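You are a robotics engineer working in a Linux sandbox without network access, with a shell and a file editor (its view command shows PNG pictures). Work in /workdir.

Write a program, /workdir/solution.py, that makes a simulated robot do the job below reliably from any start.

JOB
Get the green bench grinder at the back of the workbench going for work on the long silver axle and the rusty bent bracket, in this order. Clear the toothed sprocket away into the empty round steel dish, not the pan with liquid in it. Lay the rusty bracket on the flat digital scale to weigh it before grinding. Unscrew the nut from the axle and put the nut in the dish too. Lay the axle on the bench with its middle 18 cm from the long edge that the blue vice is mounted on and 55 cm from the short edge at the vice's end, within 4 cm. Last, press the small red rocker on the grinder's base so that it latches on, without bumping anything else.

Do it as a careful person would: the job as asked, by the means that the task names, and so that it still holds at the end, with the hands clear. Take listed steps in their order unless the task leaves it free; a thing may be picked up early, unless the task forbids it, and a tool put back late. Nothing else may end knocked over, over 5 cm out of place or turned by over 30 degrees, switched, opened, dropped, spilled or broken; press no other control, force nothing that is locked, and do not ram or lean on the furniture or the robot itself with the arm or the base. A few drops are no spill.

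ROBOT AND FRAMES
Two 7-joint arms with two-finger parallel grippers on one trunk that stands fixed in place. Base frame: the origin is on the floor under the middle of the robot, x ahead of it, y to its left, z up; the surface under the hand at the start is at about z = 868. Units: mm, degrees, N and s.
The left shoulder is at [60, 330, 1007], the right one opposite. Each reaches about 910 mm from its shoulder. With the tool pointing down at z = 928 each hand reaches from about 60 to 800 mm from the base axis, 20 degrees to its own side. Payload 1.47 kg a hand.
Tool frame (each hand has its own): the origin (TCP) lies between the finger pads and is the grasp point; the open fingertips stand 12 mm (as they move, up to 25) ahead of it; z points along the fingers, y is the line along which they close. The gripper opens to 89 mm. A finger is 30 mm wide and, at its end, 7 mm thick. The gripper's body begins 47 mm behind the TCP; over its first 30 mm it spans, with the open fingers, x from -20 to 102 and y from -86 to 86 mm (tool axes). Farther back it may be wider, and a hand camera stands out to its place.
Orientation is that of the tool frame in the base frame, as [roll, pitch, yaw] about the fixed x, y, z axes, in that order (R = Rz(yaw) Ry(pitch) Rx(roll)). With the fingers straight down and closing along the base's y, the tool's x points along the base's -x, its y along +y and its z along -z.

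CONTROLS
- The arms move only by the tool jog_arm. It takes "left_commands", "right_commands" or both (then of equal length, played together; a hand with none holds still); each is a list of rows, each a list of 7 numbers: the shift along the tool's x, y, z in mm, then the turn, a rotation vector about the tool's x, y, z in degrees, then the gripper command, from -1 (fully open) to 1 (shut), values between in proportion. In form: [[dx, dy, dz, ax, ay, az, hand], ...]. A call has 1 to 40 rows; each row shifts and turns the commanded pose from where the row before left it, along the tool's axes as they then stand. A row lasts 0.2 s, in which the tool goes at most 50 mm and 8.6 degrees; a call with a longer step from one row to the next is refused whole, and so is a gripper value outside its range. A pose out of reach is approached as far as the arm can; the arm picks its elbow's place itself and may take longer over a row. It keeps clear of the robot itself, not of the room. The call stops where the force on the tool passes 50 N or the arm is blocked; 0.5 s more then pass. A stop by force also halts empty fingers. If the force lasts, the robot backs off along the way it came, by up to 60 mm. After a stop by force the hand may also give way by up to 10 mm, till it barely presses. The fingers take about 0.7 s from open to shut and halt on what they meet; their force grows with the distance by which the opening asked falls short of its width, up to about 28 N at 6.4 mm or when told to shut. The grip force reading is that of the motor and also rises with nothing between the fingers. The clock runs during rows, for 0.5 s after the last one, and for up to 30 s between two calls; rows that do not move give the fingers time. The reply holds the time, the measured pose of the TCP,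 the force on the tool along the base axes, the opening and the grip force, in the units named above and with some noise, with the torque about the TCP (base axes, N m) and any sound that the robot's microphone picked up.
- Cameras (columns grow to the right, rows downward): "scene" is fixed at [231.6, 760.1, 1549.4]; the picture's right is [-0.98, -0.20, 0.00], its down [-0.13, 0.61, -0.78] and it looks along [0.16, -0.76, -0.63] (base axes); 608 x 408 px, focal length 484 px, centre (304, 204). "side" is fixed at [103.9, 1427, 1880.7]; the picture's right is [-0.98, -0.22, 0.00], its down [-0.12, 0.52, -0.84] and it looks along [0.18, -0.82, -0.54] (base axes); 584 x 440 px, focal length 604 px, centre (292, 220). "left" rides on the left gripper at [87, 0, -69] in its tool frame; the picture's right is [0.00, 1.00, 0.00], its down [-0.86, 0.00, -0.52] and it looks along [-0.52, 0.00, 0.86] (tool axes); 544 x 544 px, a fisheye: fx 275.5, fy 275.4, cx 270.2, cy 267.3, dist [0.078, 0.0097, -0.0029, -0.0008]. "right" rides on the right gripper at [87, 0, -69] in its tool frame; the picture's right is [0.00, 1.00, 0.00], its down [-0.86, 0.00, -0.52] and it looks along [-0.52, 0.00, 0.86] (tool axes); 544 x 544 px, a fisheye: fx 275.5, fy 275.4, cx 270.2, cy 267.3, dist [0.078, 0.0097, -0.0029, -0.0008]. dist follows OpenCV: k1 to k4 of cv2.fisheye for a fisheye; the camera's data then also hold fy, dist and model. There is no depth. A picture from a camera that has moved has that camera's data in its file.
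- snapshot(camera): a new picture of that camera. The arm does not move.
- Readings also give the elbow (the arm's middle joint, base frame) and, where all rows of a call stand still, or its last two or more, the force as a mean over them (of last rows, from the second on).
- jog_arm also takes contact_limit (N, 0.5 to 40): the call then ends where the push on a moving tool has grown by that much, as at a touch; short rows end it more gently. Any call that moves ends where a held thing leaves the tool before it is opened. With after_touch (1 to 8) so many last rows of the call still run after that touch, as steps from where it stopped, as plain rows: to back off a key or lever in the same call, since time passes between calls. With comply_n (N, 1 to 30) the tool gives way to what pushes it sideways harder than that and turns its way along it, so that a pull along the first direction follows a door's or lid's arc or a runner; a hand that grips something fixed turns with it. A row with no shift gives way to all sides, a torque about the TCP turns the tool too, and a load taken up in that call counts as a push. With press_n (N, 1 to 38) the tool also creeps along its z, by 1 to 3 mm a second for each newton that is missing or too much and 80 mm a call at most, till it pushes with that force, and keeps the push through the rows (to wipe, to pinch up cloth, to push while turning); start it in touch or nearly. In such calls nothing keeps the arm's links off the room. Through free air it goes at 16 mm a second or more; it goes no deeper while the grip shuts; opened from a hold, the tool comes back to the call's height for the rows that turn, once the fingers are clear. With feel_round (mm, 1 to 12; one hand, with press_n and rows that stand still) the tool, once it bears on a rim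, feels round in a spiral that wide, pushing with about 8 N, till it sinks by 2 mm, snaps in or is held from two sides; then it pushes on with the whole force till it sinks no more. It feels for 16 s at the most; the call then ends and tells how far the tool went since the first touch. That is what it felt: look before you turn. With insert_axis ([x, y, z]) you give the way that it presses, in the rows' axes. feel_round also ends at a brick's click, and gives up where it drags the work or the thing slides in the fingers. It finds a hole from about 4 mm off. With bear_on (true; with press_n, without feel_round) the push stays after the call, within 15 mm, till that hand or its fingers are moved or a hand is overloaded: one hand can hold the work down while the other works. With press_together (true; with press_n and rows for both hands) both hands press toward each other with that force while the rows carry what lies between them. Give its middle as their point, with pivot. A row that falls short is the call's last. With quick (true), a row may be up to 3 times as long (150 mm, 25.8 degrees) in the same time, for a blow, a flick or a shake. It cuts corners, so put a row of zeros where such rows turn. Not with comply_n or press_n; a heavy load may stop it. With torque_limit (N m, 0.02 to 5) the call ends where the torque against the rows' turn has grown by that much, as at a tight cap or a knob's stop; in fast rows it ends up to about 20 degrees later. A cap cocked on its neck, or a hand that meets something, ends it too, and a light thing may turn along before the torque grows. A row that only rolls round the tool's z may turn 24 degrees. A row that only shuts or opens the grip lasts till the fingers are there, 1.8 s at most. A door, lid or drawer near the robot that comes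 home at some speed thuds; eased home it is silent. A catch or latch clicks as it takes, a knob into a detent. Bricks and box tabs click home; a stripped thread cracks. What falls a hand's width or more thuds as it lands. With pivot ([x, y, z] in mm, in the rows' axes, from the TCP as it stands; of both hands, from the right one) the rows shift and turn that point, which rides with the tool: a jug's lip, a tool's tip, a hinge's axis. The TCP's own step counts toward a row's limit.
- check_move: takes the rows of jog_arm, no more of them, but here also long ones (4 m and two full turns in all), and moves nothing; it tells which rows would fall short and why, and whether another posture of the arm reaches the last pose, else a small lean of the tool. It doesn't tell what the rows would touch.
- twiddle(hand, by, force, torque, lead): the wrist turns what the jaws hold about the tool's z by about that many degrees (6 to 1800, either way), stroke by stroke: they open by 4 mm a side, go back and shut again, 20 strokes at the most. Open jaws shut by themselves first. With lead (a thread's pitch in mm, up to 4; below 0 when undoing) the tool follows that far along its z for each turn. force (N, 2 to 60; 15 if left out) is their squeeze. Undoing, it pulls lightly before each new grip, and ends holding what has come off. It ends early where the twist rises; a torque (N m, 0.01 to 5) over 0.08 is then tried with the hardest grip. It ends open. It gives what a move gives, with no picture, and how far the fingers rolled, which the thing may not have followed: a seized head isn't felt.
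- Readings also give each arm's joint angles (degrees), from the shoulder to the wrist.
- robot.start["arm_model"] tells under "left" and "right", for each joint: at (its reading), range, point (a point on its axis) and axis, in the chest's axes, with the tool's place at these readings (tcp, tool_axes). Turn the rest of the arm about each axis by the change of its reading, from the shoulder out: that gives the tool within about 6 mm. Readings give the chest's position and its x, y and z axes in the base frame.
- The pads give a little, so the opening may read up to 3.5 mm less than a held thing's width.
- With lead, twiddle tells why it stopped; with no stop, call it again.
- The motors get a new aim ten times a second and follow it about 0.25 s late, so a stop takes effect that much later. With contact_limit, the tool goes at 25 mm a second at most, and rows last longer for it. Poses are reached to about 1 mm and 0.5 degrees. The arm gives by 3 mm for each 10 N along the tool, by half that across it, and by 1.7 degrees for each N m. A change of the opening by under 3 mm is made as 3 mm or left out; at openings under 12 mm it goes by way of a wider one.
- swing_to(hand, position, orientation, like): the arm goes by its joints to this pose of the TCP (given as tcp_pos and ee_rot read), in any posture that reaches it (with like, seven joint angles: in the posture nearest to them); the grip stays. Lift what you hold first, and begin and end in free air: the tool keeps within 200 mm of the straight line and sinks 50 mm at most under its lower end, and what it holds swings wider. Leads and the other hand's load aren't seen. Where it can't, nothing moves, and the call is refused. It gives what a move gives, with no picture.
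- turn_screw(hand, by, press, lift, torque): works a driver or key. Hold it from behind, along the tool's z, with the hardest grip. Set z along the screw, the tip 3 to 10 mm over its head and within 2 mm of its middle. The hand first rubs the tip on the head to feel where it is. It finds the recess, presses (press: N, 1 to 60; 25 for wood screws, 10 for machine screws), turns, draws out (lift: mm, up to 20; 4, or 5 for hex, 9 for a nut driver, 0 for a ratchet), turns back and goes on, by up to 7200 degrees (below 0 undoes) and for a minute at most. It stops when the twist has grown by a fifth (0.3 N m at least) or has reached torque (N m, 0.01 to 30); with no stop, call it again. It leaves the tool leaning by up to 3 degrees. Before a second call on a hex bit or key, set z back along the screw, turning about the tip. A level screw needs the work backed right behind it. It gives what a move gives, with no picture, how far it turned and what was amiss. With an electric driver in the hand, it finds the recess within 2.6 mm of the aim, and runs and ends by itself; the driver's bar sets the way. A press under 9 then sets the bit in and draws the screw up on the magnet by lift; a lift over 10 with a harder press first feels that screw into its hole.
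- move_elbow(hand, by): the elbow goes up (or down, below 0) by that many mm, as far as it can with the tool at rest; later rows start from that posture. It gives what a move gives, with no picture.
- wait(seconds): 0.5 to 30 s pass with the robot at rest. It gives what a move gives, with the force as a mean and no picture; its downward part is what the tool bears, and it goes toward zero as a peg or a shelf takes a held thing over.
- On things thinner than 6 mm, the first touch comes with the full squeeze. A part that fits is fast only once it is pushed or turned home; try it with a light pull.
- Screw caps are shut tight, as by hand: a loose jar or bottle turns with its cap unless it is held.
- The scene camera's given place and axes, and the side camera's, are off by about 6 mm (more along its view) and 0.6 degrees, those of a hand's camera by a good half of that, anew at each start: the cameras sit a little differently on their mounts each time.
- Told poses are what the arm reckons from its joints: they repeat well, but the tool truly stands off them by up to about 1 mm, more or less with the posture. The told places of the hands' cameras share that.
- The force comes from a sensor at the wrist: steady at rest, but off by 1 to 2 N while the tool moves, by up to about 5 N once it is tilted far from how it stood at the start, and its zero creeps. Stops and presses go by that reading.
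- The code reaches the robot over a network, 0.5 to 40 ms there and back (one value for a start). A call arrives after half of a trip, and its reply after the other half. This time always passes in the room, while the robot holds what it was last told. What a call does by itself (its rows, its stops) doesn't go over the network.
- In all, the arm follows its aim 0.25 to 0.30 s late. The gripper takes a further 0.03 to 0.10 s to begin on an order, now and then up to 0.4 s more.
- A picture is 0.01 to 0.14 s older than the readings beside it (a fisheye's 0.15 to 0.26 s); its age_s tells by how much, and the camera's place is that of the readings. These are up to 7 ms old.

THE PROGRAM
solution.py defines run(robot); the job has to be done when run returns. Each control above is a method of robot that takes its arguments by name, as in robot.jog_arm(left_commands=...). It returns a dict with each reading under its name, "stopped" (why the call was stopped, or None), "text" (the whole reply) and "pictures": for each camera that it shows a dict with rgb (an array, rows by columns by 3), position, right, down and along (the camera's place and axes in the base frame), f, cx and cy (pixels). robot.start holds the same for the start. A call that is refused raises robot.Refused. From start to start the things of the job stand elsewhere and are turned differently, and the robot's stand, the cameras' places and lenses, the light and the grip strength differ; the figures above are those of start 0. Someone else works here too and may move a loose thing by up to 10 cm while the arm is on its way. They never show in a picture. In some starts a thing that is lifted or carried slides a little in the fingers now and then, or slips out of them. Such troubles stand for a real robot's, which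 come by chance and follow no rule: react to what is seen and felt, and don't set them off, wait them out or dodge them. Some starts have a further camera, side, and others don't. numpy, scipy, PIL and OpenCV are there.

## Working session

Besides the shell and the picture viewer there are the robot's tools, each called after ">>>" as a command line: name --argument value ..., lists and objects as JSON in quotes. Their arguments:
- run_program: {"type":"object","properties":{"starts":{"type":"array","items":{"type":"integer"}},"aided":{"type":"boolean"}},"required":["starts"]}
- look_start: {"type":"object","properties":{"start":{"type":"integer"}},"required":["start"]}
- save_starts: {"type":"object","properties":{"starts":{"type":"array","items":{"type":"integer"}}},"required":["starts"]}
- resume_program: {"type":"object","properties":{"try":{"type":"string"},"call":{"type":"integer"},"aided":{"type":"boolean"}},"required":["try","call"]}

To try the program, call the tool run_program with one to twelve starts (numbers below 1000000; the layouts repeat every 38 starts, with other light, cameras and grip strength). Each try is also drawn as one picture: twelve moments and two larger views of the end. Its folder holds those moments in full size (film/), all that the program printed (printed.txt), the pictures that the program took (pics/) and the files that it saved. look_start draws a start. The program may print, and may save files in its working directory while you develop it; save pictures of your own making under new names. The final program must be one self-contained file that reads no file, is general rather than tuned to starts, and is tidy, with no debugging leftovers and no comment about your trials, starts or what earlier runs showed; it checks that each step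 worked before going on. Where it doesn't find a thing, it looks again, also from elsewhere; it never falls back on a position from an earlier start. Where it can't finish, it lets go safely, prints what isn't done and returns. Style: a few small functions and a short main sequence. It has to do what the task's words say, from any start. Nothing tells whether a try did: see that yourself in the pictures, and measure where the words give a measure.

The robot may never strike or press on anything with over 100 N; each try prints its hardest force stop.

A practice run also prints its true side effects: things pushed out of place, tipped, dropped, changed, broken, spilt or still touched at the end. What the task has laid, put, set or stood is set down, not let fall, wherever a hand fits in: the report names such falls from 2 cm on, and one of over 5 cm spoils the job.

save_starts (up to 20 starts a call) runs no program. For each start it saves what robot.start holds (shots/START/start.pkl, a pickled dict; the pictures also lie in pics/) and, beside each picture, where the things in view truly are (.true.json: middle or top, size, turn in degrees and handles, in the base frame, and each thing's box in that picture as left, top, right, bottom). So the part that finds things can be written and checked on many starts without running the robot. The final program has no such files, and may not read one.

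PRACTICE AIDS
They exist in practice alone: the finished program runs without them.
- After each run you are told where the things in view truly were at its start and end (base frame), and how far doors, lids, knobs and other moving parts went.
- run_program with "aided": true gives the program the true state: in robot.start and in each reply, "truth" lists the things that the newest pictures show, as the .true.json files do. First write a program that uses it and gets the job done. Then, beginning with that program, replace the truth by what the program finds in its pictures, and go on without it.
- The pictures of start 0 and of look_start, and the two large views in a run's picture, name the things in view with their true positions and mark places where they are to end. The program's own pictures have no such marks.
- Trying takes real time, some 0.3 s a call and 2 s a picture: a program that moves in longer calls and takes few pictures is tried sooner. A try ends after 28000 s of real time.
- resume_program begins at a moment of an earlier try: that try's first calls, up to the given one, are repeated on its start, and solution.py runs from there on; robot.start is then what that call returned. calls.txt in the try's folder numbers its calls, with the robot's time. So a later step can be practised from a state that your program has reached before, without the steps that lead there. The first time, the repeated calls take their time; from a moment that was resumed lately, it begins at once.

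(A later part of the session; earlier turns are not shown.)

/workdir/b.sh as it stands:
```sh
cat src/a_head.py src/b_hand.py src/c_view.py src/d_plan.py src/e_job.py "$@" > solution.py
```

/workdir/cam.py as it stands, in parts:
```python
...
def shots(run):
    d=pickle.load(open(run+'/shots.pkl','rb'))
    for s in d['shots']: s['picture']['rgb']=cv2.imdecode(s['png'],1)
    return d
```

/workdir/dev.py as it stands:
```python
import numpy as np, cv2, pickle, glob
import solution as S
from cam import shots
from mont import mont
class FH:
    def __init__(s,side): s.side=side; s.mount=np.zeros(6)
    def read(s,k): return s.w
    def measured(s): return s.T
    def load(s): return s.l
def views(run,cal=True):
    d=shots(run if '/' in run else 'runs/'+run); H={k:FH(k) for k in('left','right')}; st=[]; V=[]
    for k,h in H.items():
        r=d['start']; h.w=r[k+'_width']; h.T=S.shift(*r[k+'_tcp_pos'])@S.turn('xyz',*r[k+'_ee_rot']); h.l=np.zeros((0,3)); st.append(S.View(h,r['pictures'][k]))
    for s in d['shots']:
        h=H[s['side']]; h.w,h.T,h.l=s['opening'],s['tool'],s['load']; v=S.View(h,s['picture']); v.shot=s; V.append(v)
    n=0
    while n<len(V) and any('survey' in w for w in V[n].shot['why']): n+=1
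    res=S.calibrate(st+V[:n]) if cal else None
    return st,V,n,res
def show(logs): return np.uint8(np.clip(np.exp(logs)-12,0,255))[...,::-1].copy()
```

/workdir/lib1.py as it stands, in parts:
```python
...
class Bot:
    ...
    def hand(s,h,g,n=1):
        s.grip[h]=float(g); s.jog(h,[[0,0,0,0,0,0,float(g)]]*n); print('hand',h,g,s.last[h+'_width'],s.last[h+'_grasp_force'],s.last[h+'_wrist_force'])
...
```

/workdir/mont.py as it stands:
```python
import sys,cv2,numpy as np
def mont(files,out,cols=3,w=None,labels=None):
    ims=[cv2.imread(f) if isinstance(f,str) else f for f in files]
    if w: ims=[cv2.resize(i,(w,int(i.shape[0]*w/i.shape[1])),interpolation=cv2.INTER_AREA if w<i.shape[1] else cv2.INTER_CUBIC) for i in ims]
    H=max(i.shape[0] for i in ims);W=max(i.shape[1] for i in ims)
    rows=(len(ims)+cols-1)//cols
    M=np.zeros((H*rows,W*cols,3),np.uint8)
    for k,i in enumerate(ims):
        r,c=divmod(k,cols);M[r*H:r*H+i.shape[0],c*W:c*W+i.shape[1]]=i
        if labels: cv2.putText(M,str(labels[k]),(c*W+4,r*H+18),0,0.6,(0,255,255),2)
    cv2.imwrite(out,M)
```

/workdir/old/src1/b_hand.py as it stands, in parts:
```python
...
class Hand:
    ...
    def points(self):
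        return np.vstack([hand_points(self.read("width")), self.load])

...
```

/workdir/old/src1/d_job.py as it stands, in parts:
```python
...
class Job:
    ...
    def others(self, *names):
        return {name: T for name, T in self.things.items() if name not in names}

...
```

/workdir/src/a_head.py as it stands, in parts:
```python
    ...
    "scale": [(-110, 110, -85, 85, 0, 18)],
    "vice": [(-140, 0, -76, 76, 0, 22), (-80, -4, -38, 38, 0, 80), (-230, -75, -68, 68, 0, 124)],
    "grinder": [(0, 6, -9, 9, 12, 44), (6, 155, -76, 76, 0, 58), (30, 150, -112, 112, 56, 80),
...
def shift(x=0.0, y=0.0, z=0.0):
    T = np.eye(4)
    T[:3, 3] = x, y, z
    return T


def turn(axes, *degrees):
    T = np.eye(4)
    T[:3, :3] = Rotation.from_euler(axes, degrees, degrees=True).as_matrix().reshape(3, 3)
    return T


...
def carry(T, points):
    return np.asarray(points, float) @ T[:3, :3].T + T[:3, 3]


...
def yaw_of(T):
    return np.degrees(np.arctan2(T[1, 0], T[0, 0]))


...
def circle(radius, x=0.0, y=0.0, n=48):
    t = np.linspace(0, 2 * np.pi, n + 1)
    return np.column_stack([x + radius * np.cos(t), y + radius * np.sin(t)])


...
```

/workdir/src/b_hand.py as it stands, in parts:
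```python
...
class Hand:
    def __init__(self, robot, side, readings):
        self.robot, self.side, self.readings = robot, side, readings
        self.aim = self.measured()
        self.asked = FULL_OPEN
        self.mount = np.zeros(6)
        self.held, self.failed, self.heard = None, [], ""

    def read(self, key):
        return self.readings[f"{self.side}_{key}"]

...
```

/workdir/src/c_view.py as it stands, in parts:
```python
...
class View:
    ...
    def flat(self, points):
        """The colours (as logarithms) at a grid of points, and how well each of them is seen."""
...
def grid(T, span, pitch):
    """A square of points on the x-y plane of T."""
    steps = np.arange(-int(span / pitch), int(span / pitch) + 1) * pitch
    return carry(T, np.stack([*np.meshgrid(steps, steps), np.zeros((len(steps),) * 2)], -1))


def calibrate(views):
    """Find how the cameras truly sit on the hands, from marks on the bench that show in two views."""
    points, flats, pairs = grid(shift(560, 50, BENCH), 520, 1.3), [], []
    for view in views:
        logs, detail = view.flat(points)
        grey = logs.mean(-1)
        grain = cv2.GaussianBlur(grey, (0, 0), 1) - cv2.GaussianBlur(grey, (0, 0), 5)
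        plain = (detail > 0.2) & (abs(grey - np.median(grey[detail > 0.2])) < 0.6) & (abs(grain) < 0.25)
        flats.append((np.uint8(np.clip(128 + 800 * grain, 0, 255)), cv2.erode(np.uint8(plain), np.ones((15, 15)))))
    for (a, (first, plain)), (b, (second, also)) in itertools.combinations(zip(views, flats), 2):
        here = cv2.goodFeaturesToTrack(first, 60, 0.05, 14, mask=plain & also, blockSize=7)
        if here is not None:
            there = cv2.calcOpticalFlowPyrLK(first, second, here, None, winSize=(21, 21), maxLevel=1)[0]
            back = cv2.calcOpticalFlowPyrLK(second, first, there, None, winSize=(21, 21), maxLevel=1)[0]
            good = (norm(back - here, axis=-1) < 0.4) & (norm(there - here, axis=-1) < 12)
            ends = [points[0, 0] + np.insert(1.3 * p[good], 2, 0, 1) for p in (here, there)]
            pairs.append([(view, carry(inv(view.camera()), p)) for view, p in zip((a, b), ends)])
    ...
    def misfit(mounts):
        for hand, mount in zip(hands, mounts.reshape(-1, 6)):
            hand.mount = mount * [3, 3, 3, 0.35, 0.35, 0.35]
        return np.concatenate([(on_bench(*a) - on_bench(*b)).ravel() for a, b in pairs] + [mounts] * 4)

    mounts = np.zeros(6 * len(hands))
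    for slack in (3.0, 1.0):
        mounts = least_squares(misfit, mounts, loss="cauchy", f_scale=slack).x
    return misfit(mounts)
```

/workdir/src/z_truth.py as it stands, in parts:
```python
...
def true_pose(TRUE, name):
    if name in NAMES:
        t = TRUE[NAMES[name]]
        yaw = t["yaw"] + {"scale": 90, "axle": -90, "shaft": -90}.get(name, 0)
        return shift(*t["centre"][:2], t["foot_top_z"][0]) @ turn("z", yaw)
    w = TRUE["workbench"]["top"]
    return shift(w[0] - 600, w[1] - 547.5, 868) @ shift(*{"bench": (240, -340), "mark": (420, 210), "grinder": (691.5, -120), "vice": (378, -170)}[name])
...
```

View /workdir/v/a.png

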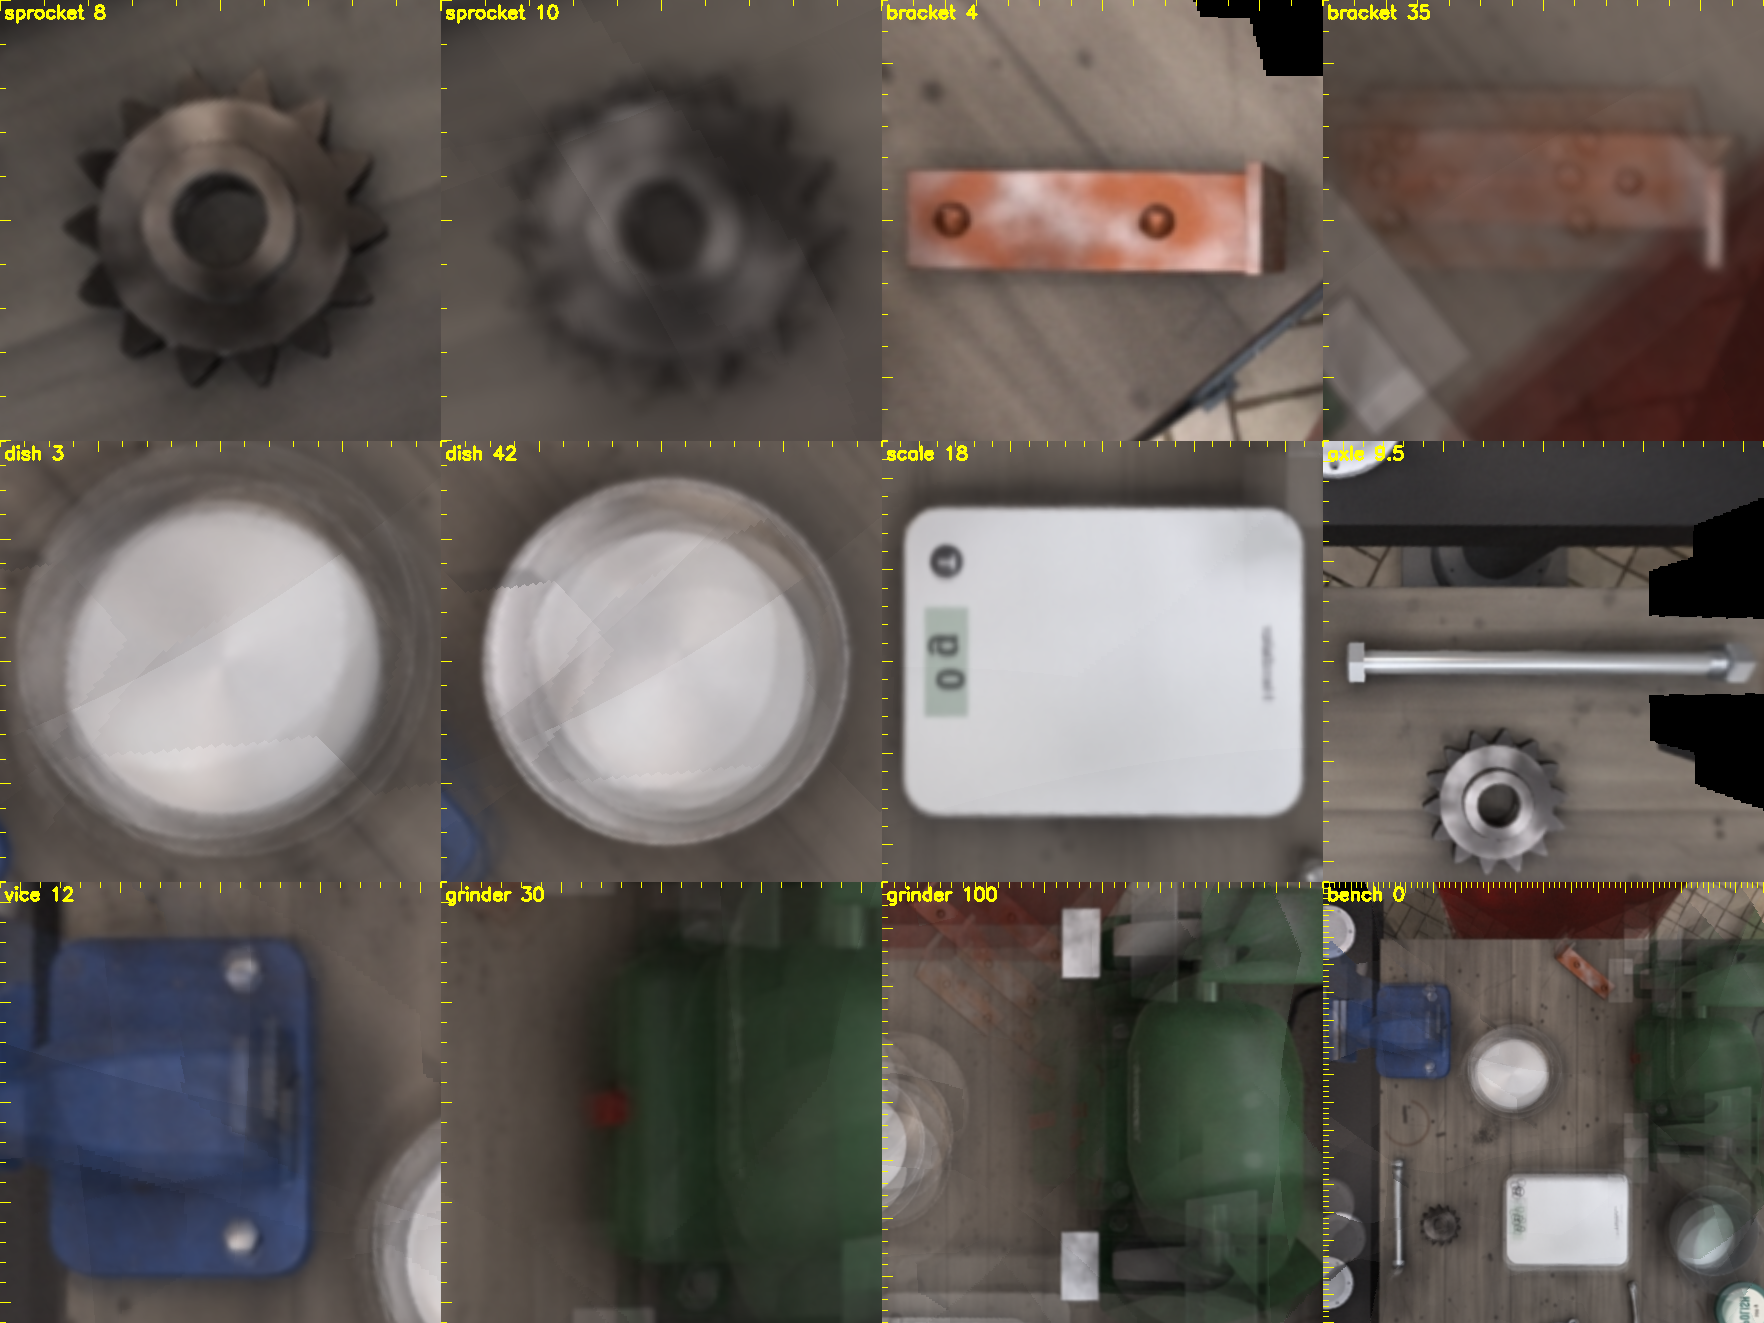

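```bash
cd /workdir; python - <<'E'
s=open('src/a_head.py').read()
s=s.replace("(-140, 0, -76, 76, 0, 22)","(-132, 0, -85, 85, 0, 20)")
open('src/a_head.py','w').write(s)
s=open('src/c_view.py').read()
s=s.replace('''        flats.append(''','''        view.hand.wood.append(np.median(logs[plain], 0))
        flats.append(''').replace("    return misfit(mounts)\n","    return misfit(mounts)  # DEV\n")
s+='''

def edges(height, weight, *lines):
    """A layer of a shape: edges along these polylines. Places and directions are complex numbers."""
    places, directions = [], []
    for line in lines:
        line = np.asarray(line, float) @ [1, 1j]
        for a, b in zip(line, line[1:]):
            n = int(abs(b - a) * 2) + 1
            places += list(a + (b - a) * (np.arange(n) + 0.5) / n)
            directions += [-((b - a) / abs(b - a)) ** 2] * n
    return height, "edge", np.array(places), np.array(directions) * weight / len(places)


def tint(height, weight, tone, inside, outside):
    """A layer of a shape: a tone that lies along some polylines and not along others."""
    inner, outer = edges(0, 1, *inside)[2], edges(0, 1, *outside)[2]
    return height, tone, np.r_[inner, outer], weight * np.r_[np.full(len(inner), 1 / len(inner)),
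                                                             np.full(len(outer), -1 / len(outer))]


def frame(x0, x1, y0, y1):
    return [(x0, y0), (x1, y0), (x1, y1), (x0, y1), (x0, y0)]


def rails(x0, x1, *ys):
    return [[(x0, y), (x1, y)] for y in ys]


TEETH = [carry(turn("z", k * 360 / 14), [(28.5, -4.6, 0), (36.5, -0.8, 0), (36.5, 0.8, 0), (28.5, 4.6, 0)])[:, :2]
         for k in range(14)]
HEAD = [(-90.5, -6), (-90.5, -10), (-98.5, -10), (-98.5, 10), (-90.5, 10), (-90.5, 6)]
NUT_END = [(87.5, -6), (87.5, -10), (97.5, -10), (97.5, 10), (87.5, 10), (87.5, 6)]

# What each thing looks like from above: (turn after which it looks the same, least score, layers).
SHAPES = {
    "sprocket": (360 / 14, 0.3, [edges(6, 0.6, *TEETH), edges(9, 0.4, circle(10.3), circle(17))]),
    "dish": (0, 0.4, [edges(42, 0.5, circle(74.5)), edges(3, 0.3, circle(63)),
                      tint(3, 0.2, "bright", [circle(54)], [circle(100)])]),
    "bracket": (360, 0.35, [edges(4, 0.35, [(45, -15), (-61, -15), (-61, 15), (45, 15)]),
                            edges(5, 0.15, circle(4.8, -48), circle(4.8, 17)),
                            edges(35, 0.15, frame(53, 57, -15, 15)),
                            tint(4, 0.35, "rust", rails(-56, 50, -10, 0, 10), [frame(-68, 68, -22, 22)])]),
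    "axle": (360, 0.35, [edges(9.5, 0.3, *rails(-88, 85, -6, 6)), edges(11, 0.35, HEAD, NUT_END),
                         tint(11, 0.35, "bright", rails(-97, 97, -3, 0, 3), [frame(-106, 106, -14, 14)])]),
    "shaft": (360, 0.35, [edges(8, 0.3, *rails(-88, 95, -6, 6)), edges(11, 0.35, HEAD),
                          tint(9, 0.35, "bright", rails(-97, 97, -3, 0, 3), [frame(-106, 106, -14, 14)])]),
    "nut": (60, 0.35, [edges(10, 0.6, circle(11, n=6)), edges(10, 0.4, circle(5.6))]),
    "scale": (360, 0.4, [edges(18, 0.5, *rails(-92, 92, -84, 84), *([(x, -66), (x, 66)] for x in (-109, 109))),
                         edges(18, 0.2, frame(-98, -74, -30, 30), circle(8.5, -86, -55)),
                         tint(18, 0.3, "bright", [frame(-65, 98, -72, 72)], [frame(-122, 122, -97, 97)])]),
    "vice": (360, 0.3, [edges(10, 0.3, [(-115, -84), (-15, -84)], [(0, -68), (0, 68)], [(-115, 84), (-15, 84)]),
                        edges(20, 0.2, circle(8, -34, -67), circle(8, -34, 67)),
                        tint(10, 0.5, "blue", [frame(-120, -8, -77, 77)], [[(-120, -94), (10, -94), (10, 94), (-120, 94)]])]),
    "grinder": (360, 0.3, [edges(100, 0.45, frame(-34, -2, -169, -109), frame(-34, -2, 109, 169)),
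                           tint(30, 0.3, "rust", rails(-1, 9, -5, 0, 5), rails(2, 12, -18, -14, 14, 18)),
                           tint(45, 0.25, "green", [frame(20, 90, -60, 60)], [frame(-70, -20, -60, 60)])]),
    "bench": (360, 0.3, [edges(0, 0.5, [(0, 0), (420, 0)]), edges(0, 0.5, [(0, 0), (0, 70)], [(0, 280), (0, 800)])]),
}
TONES = {"bright": [0.55, 0.55, 0.55], "rust": [3, -3, 0], "blue": [-1.6, 0, 1.6], "green": [-4, 5, -1]}


def evidence(views, points, kind):
    """Edge directions or a tone over a grid of points, as the views show them together; and where any view sees."""
    total, weight, pitch = np.zeros(points.shape[:2], complex), 0, norm(points[0, 1] - points[0, 0])
    for view in views:
        logs, detail = view.flat(points)
        if kind == "edge":
            blur = max(0.8, 0.9 / pitch)
            logs = cv2.GaussianBlur(logs, (0, 0), blur)
            slopes = (np.gradient(logs, axis=1) + 1j * np.gradient(logs, axis=0)) * blur
            shown = (slopes ** 2).mean(-1) / ((abs(slopes) ** 2).mean(-1) + 0.025 ** 2)
        else:
            shown = np.clip((logs - np.median(view.hand.wood, 0)) @ TONES[kind], 0, 1)
        total, weight = total + shown * detail ** 2, weight + detail ** 2
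    return total / (weight + 0.003), weight > 0.003


def match(name, views, T, span, pitch, yaws):
    """Scores of a shape at these yaws and at each point of a grid round T, and the share of it in view."""
    layers = SHAPES[name][2]
    reach = int(max(abs(layer[2]).max() for layer in layers) / pitch) + 1
    scores, seen = 0, 0
    for height, kind, places, weights in layers:
        field, visible = evidence(views, grid(T @ shift(z=height), (int(span / pitch) + reach + 0.5) * pitch, pitch), kind)
        field, maps, shares = np.float32(np.dstack([field.real, field.imag])), [], []
        for spin in np.exp(1j * np.radians(yaws)):
            at = places * spin / pitch + reach * (1 + 1j)
            kernel = np.zeros((2 * reach + 1,) * 2, complex)
            np.add.at(kernel, (np.int32(at.imag + 0.5), np.int32(at.real + 0.5)), weights * spin ** (2 * (kind == "edge")))
            maps.append(cv2.matchTemplate(field, np.float32(np.dstack([kernel.real, kernel.imag])), cv2.TM_CCORR))
        scores = scores + np.array(maps)
    return scores


def locate(name, views, T, span, swing=180.0):
    """(score, pose) of the best fit of a thing within a span and a swing of T."""
    period, _, layers = SHAPES[name]
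    radius = max(abs(layer[2]).max() for layer in layers)
    pitch = np.clip(radius / 40, 1.5, 3)
    swing = min(swing, period / 2)
    for span, pitch in ((span, pitch), (2 * pitch, pitch / 3)):
        step = np.degrees(2.2 * pitch / radius)
        yaws = np.linspace(-swing, swing, 2 * int(np.ceil(swing / step)) + 1)
        scores = match(name, views, T, span, pitch, yaws)
        k, row, column = np.unravel_index(scores.argmax(), scores.shape)
        T = shift(*grid(T, span, pitch)[row, column] - T[:3, 3]) @ T @ turn("z", yaws[k])
        swing = min(swing, step)
    return scores.max(), T
'''
open('src/c_view.py','w').write(s)
s=open('src/b_hand.py').read()
s=s.replace("self.mount = np.zeros(6)","self.mount, self.wood = np.zeros(6), []")
open('src/b_hand.py','w').write(s)
s=open('dev.py').read()
s=s.replace("s.mount=np.zeros(6)","s.mount=np.zeros(6); s.wood=[]")
s+='''
def err(name,T,P):
    per=S.SHAPES[name][0] or 1e-9; d=(S.yaw_of(S.inv(P)@T)+per/2)%per-per/2
    e=S.carry(S.inv(P),T[:3,3])[:2] if name not in S.ROUND else (T-P)[:2,3]
    return np.r_[e,d]
'''
open('dev.py','w').write(s)
E
sh b.sh src/z_truth.py src/z_log.py; cat > /tmp/a.py <<'E'
import sys,time; sys.path.insert(0,'/workdir')
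from dev import *
np.set_printoptions(precision=1,suppress=True,linewidth=170)
for run in ['010_start%d'%s for s in (3,7,13,14,17,29,30,37)]:
    st,V,n,res=views(run); TR=V[-1].shot['truth']; out=[]
    if run.endswith('t3'): print(np.round(np.exp(st[0].hand.wood)-12).T,np.round(np.exp(st[1].hand.wood)-12).T)
    t=time.time()
    for name in ('vice','grinder','bench','scale','dish','sprocket','bracket','axle'):
        P=S.true_pose(TR,name)
        if name=='bench': sc,T=S.locate(name,V[:n],S.shift(20,-30)@P,70,4)
        else: sc,T=S.locate(name,V[:n],S.shift(560,30,868),450,20 if name in('vice','grinder') else 180)
        out.append(f"{name[:4]} {sc:.2f} {err(name,T,P)}")
    print(run[4:],*out,'%.0fs'%(time.time()-t),flush=True)
E
python /tmp/a.py
```

```text
[[107. 103.  89.  90. 107.]
 [ 97.  94.  81.  82.  98.]
 [ 92.  87.  76.  78.  91.]] [[104.  95.  84.  93.  83.]
 [ 98.  86.  76.  83.  77.]
 [ 91.  83.  72.  77.  77.]]
start3 vice 0.65 [-3.   0.5  0. ] grin 0.92 [-1.5  0.5  0. ] benc 0.75 [2. 1. 0.] scal 0.91 [1. 0. 0.] dish 0.74 [ 0.8  0.  -0. ] spro 0.28 [1.  0.  0.1] brac 0.72 [3.  1.1 0.1] axle 0.72 [-1.2  0.8  0. ] 35s
start7 vice 0.73 [-6.   0.5  0. ] grin 0.90 [-1.5  1.5  0. ] benc 0.82 [0. 1. 0.] scal 0.89 [0. 1. 0.] dish 0.73 [ 0.5  1.7 -0. ] spro 0.33 [-0.5  1.5 -0. ] brac 0.68 [2.5 0.1 0.4] axle 0.67 [  -4.6   -1.5 -180. ] 33s
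start13 vice 0.77 [-5.  -0.5  0. ] grin 0.90 [-1.5  0.5  0. ] benc 0.80 [-1.   1.  -0.1] scal 0.90 [0. 0. 0.] dish 0.74 [-0.8  1.7 -0. ] spro 0.31 [0.  0.9 1. ] brac 0.67 [ 2.3 -0.3 -0.6] axle 0.68 [  -3.6   -1.5 -180. ] 34s
start14 vice 0.78 [-3.   1.5  0. ] grin 0.89 [-0.5  2.5  0. ] benc 0.80 [2. 4. 0.] scal 0.89 [1. 0. 0.] dish 0.76 [1.2 1.5 0. ] spro 0.30 [1.6 0.1 0.4] brac 0.62 [-0.5 -0.4  0.3] axle 0.68 [  -3.6    1.2 -180. ] 33s
start17 vice 0.74 [-7.   0.5  0. ] grin 0.89 [-3.5  0.5  0. ] benc 0.81 [-2.   2.  -0.1] scal 0.88 [-1.  0.  0.] dish 0.69 [-1.5  0.4  0. ] spro 0.31 [-0.5  1.  -1.1] brac 0.70 [ 2.3 -1.4 -0.4] axle 0.64 [-1.9 -1.5  0. ] 33s
start29 vice 0.53 [-5.   1.5  0. ] grin 0.85 [-1.5  1.5  0. ] benc 0.74 [1. 1. 0.] scal 0.92 [1. 1. 0.] dish 0.74 [ 1.8  2.  -0. ] spro 0.30 [0.5 1.  0.3] brac 0.73 [ 3.5 -0.1  0.1] axle 0.71 [  -4.     0.7 -180. ] 33s
start30 vice 0.76 [-4.  -1.5  0. ] grin 0.85 [-0.5 -0.5  0.7] benc 0.77 [ 1. -1.  0.] scal 0.87 [-1.  0.  0.] dish 0.74 [ 0.2  1.2 -0. ] spro 0.23 [646.5  -1.5  -4. ] brac 0.62 [ 3.2  1.3 -0.2] axle 0.69 [-0.2 -0.5  0. ] 34s
start37 vice 0.75 [-5.  -0.5  0. ] grin 0.91 [-1.5  0.5  0. ] benc 0.85 [0. 1. 0.] scal 0.90 [-1.  0.  0.] dish 0.77 [ 0.  0. -0.] spro 0.35 [-1.  -0.6 -0.1] brac 0.59 [ 3.  -0.   0.3] axle 0.67 [-0.2 -1.5  0. ] 32s
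```

```bash
cd /workdir; cat > /tmp/a.py <<'E'
import sys,time,pickle; sys.path.insert(0,'/workdir')
from dev import *
rows=[]
for run in ['010_start%d'%s for s in (3,7,13,14,17,29,30,37)]:
    st,V,n,res=views(run); TR=V[-1].shot['truth']; A=S.true_pose(TR,'axle'); P=S.true_pose(TR,'sprocket')
    hov=[v for v in V[n:] if v.shot['side']=='left' and abs(v.shot['opening']-45)<3][-1]
    def t(vs,T,span,px=180):
        G=S.grid(T,span,2*span/px); F=[v.flat(G) for v in vs]; W=sum(w**2 for _,w in F)+1e-9
        return show(sum(l*w[...,None]**2 for l,w in F)/W[...,None])[:px,:px]
    rows.append(np.hstack([t(vs,A@S.shift(x,0,12),25) for vs in ([V[4]],[V[7]],[hov]) for x in (-85,85)]+[t(vs,P@S.shift(z=6),48) for vs in ([V[4]],[V[6]],[V[7]],[V[8]])]))
cv2.imwrite('v/a.png',np.vstack(rows))
E
python /tmp/a.py
```

```text
Traceback (most recent call last):
  File "/tmp/a.py", line 6, in <module>
    hov=[v for v in V[n:] if v.shot['side']=='left' and abs(v.shot['opening']-45)<3][-1]
        ~~~~~~~~~~~~~~~~~~~~~~~~~~~~~~~~~~~~~~~~~~~~~~~~~~~~~~~~~~~~~~~~~~~~~~~~~~~~^^^^
IndexError: list index out of range
```

View /workdir/v/a.png

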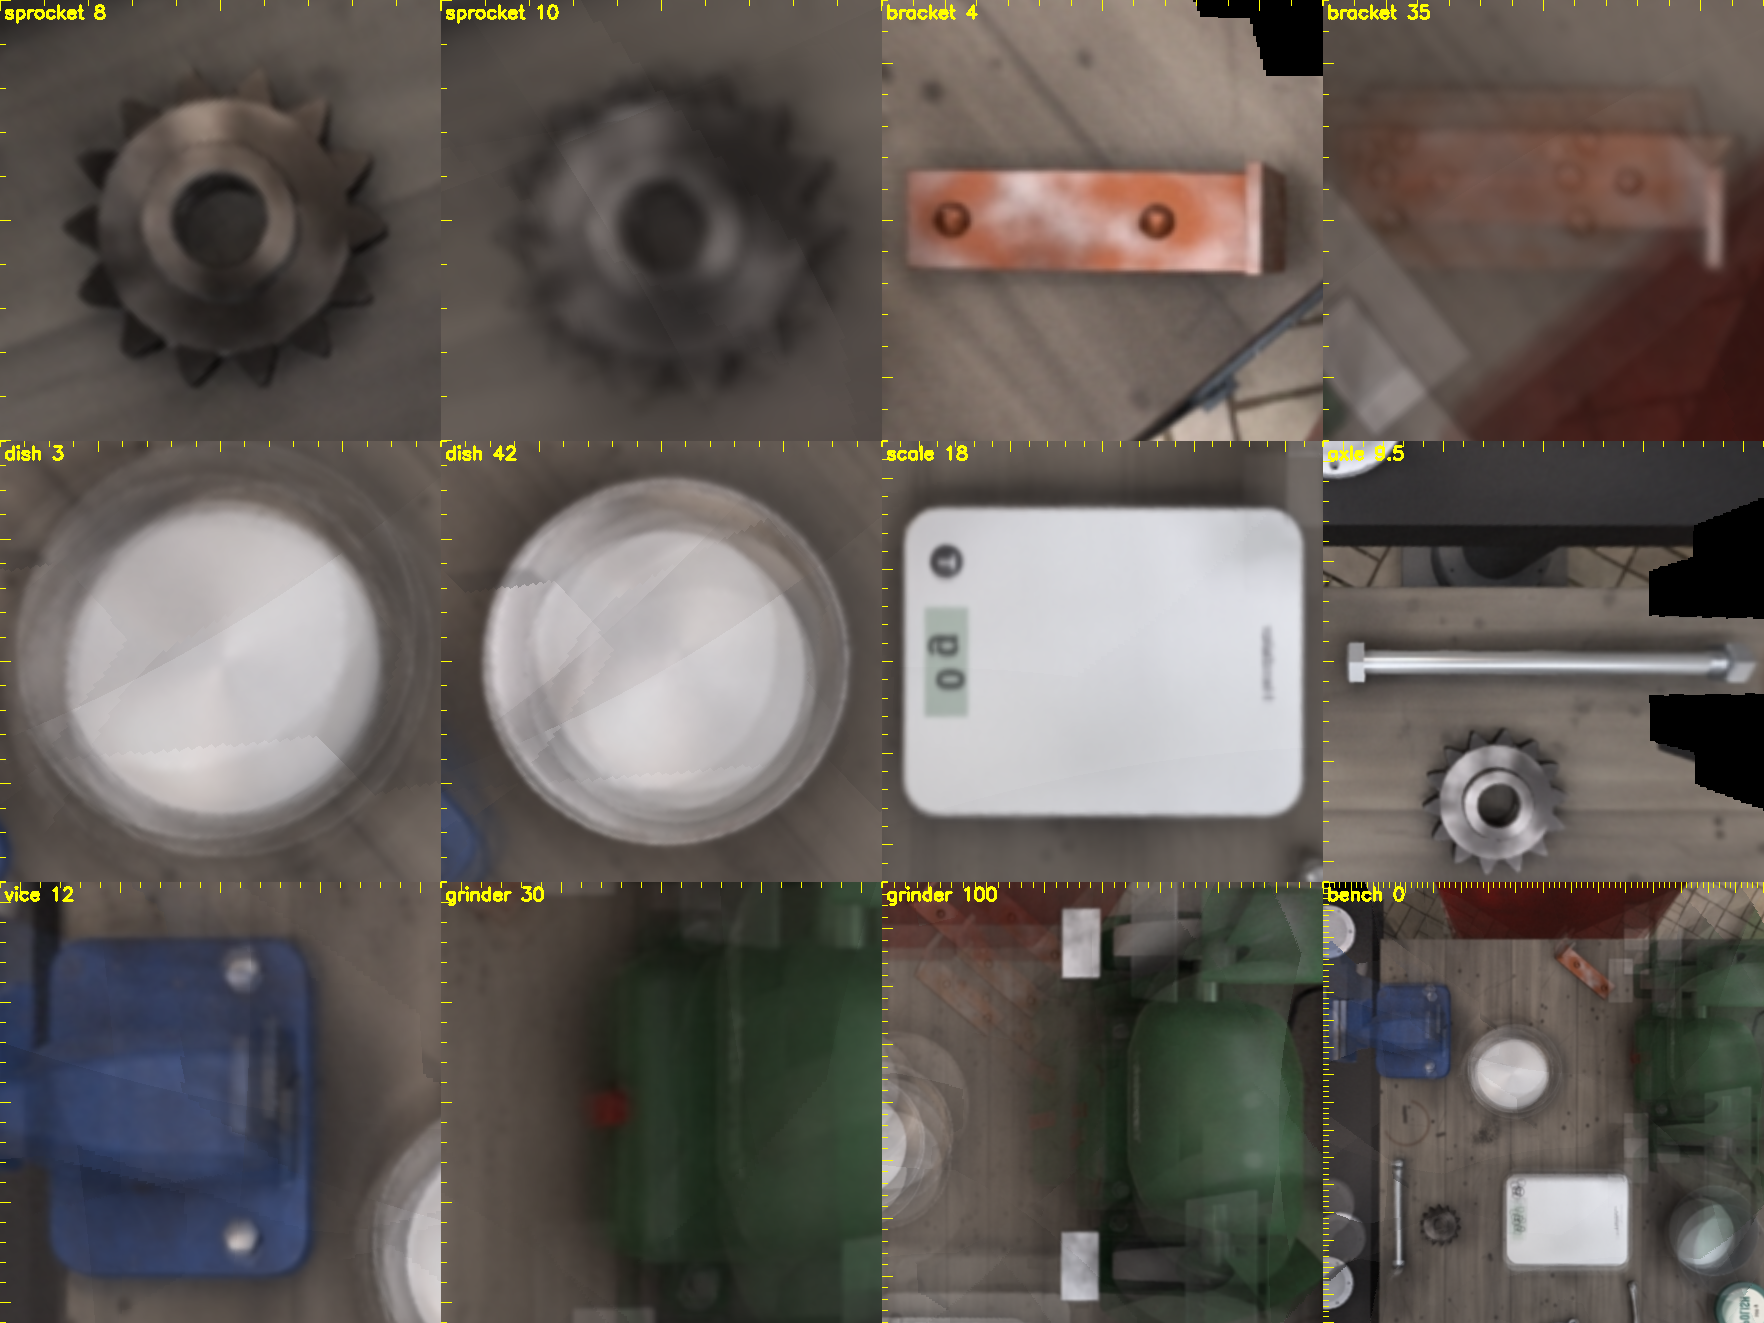

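```bash
cd /workdir; sed -i "s/hov=\[v for.*/hov=V[-2]/" /tmp/a.py; python /tmp/a.py && python - <<'E'
from cam import *
for s in (3,7,13,14,17,29,30,37):
    print(s,[(h['side'][0],round(h['opening'])) for h in shots(f'runs/010_start{s}')['shots'][8:]])
E
```

```text
3 [('l', 89), ('l', 34), ('l', 45), ('r', 0)]
7 [('l', 89), ('r', 50), ('l', 45), ('r', 0)]
13 [('l', 89), ('l', 34), ('l', 45), ('r', 0)]
14 [('l', 89), ('r', 34), ('l', 26), ('r', 0)]
17 [('l', 89), ('r', 34), ('l', 45), ('r', 0)]
29 [('l', 89), ('r', 34), ('l', 45), ('r', 0)]
30 [('l', 89), ('r', 34), ('l', 45), ('r', 0)]
37 [('l', 89), ('l', 45), ('r', 0)]
```

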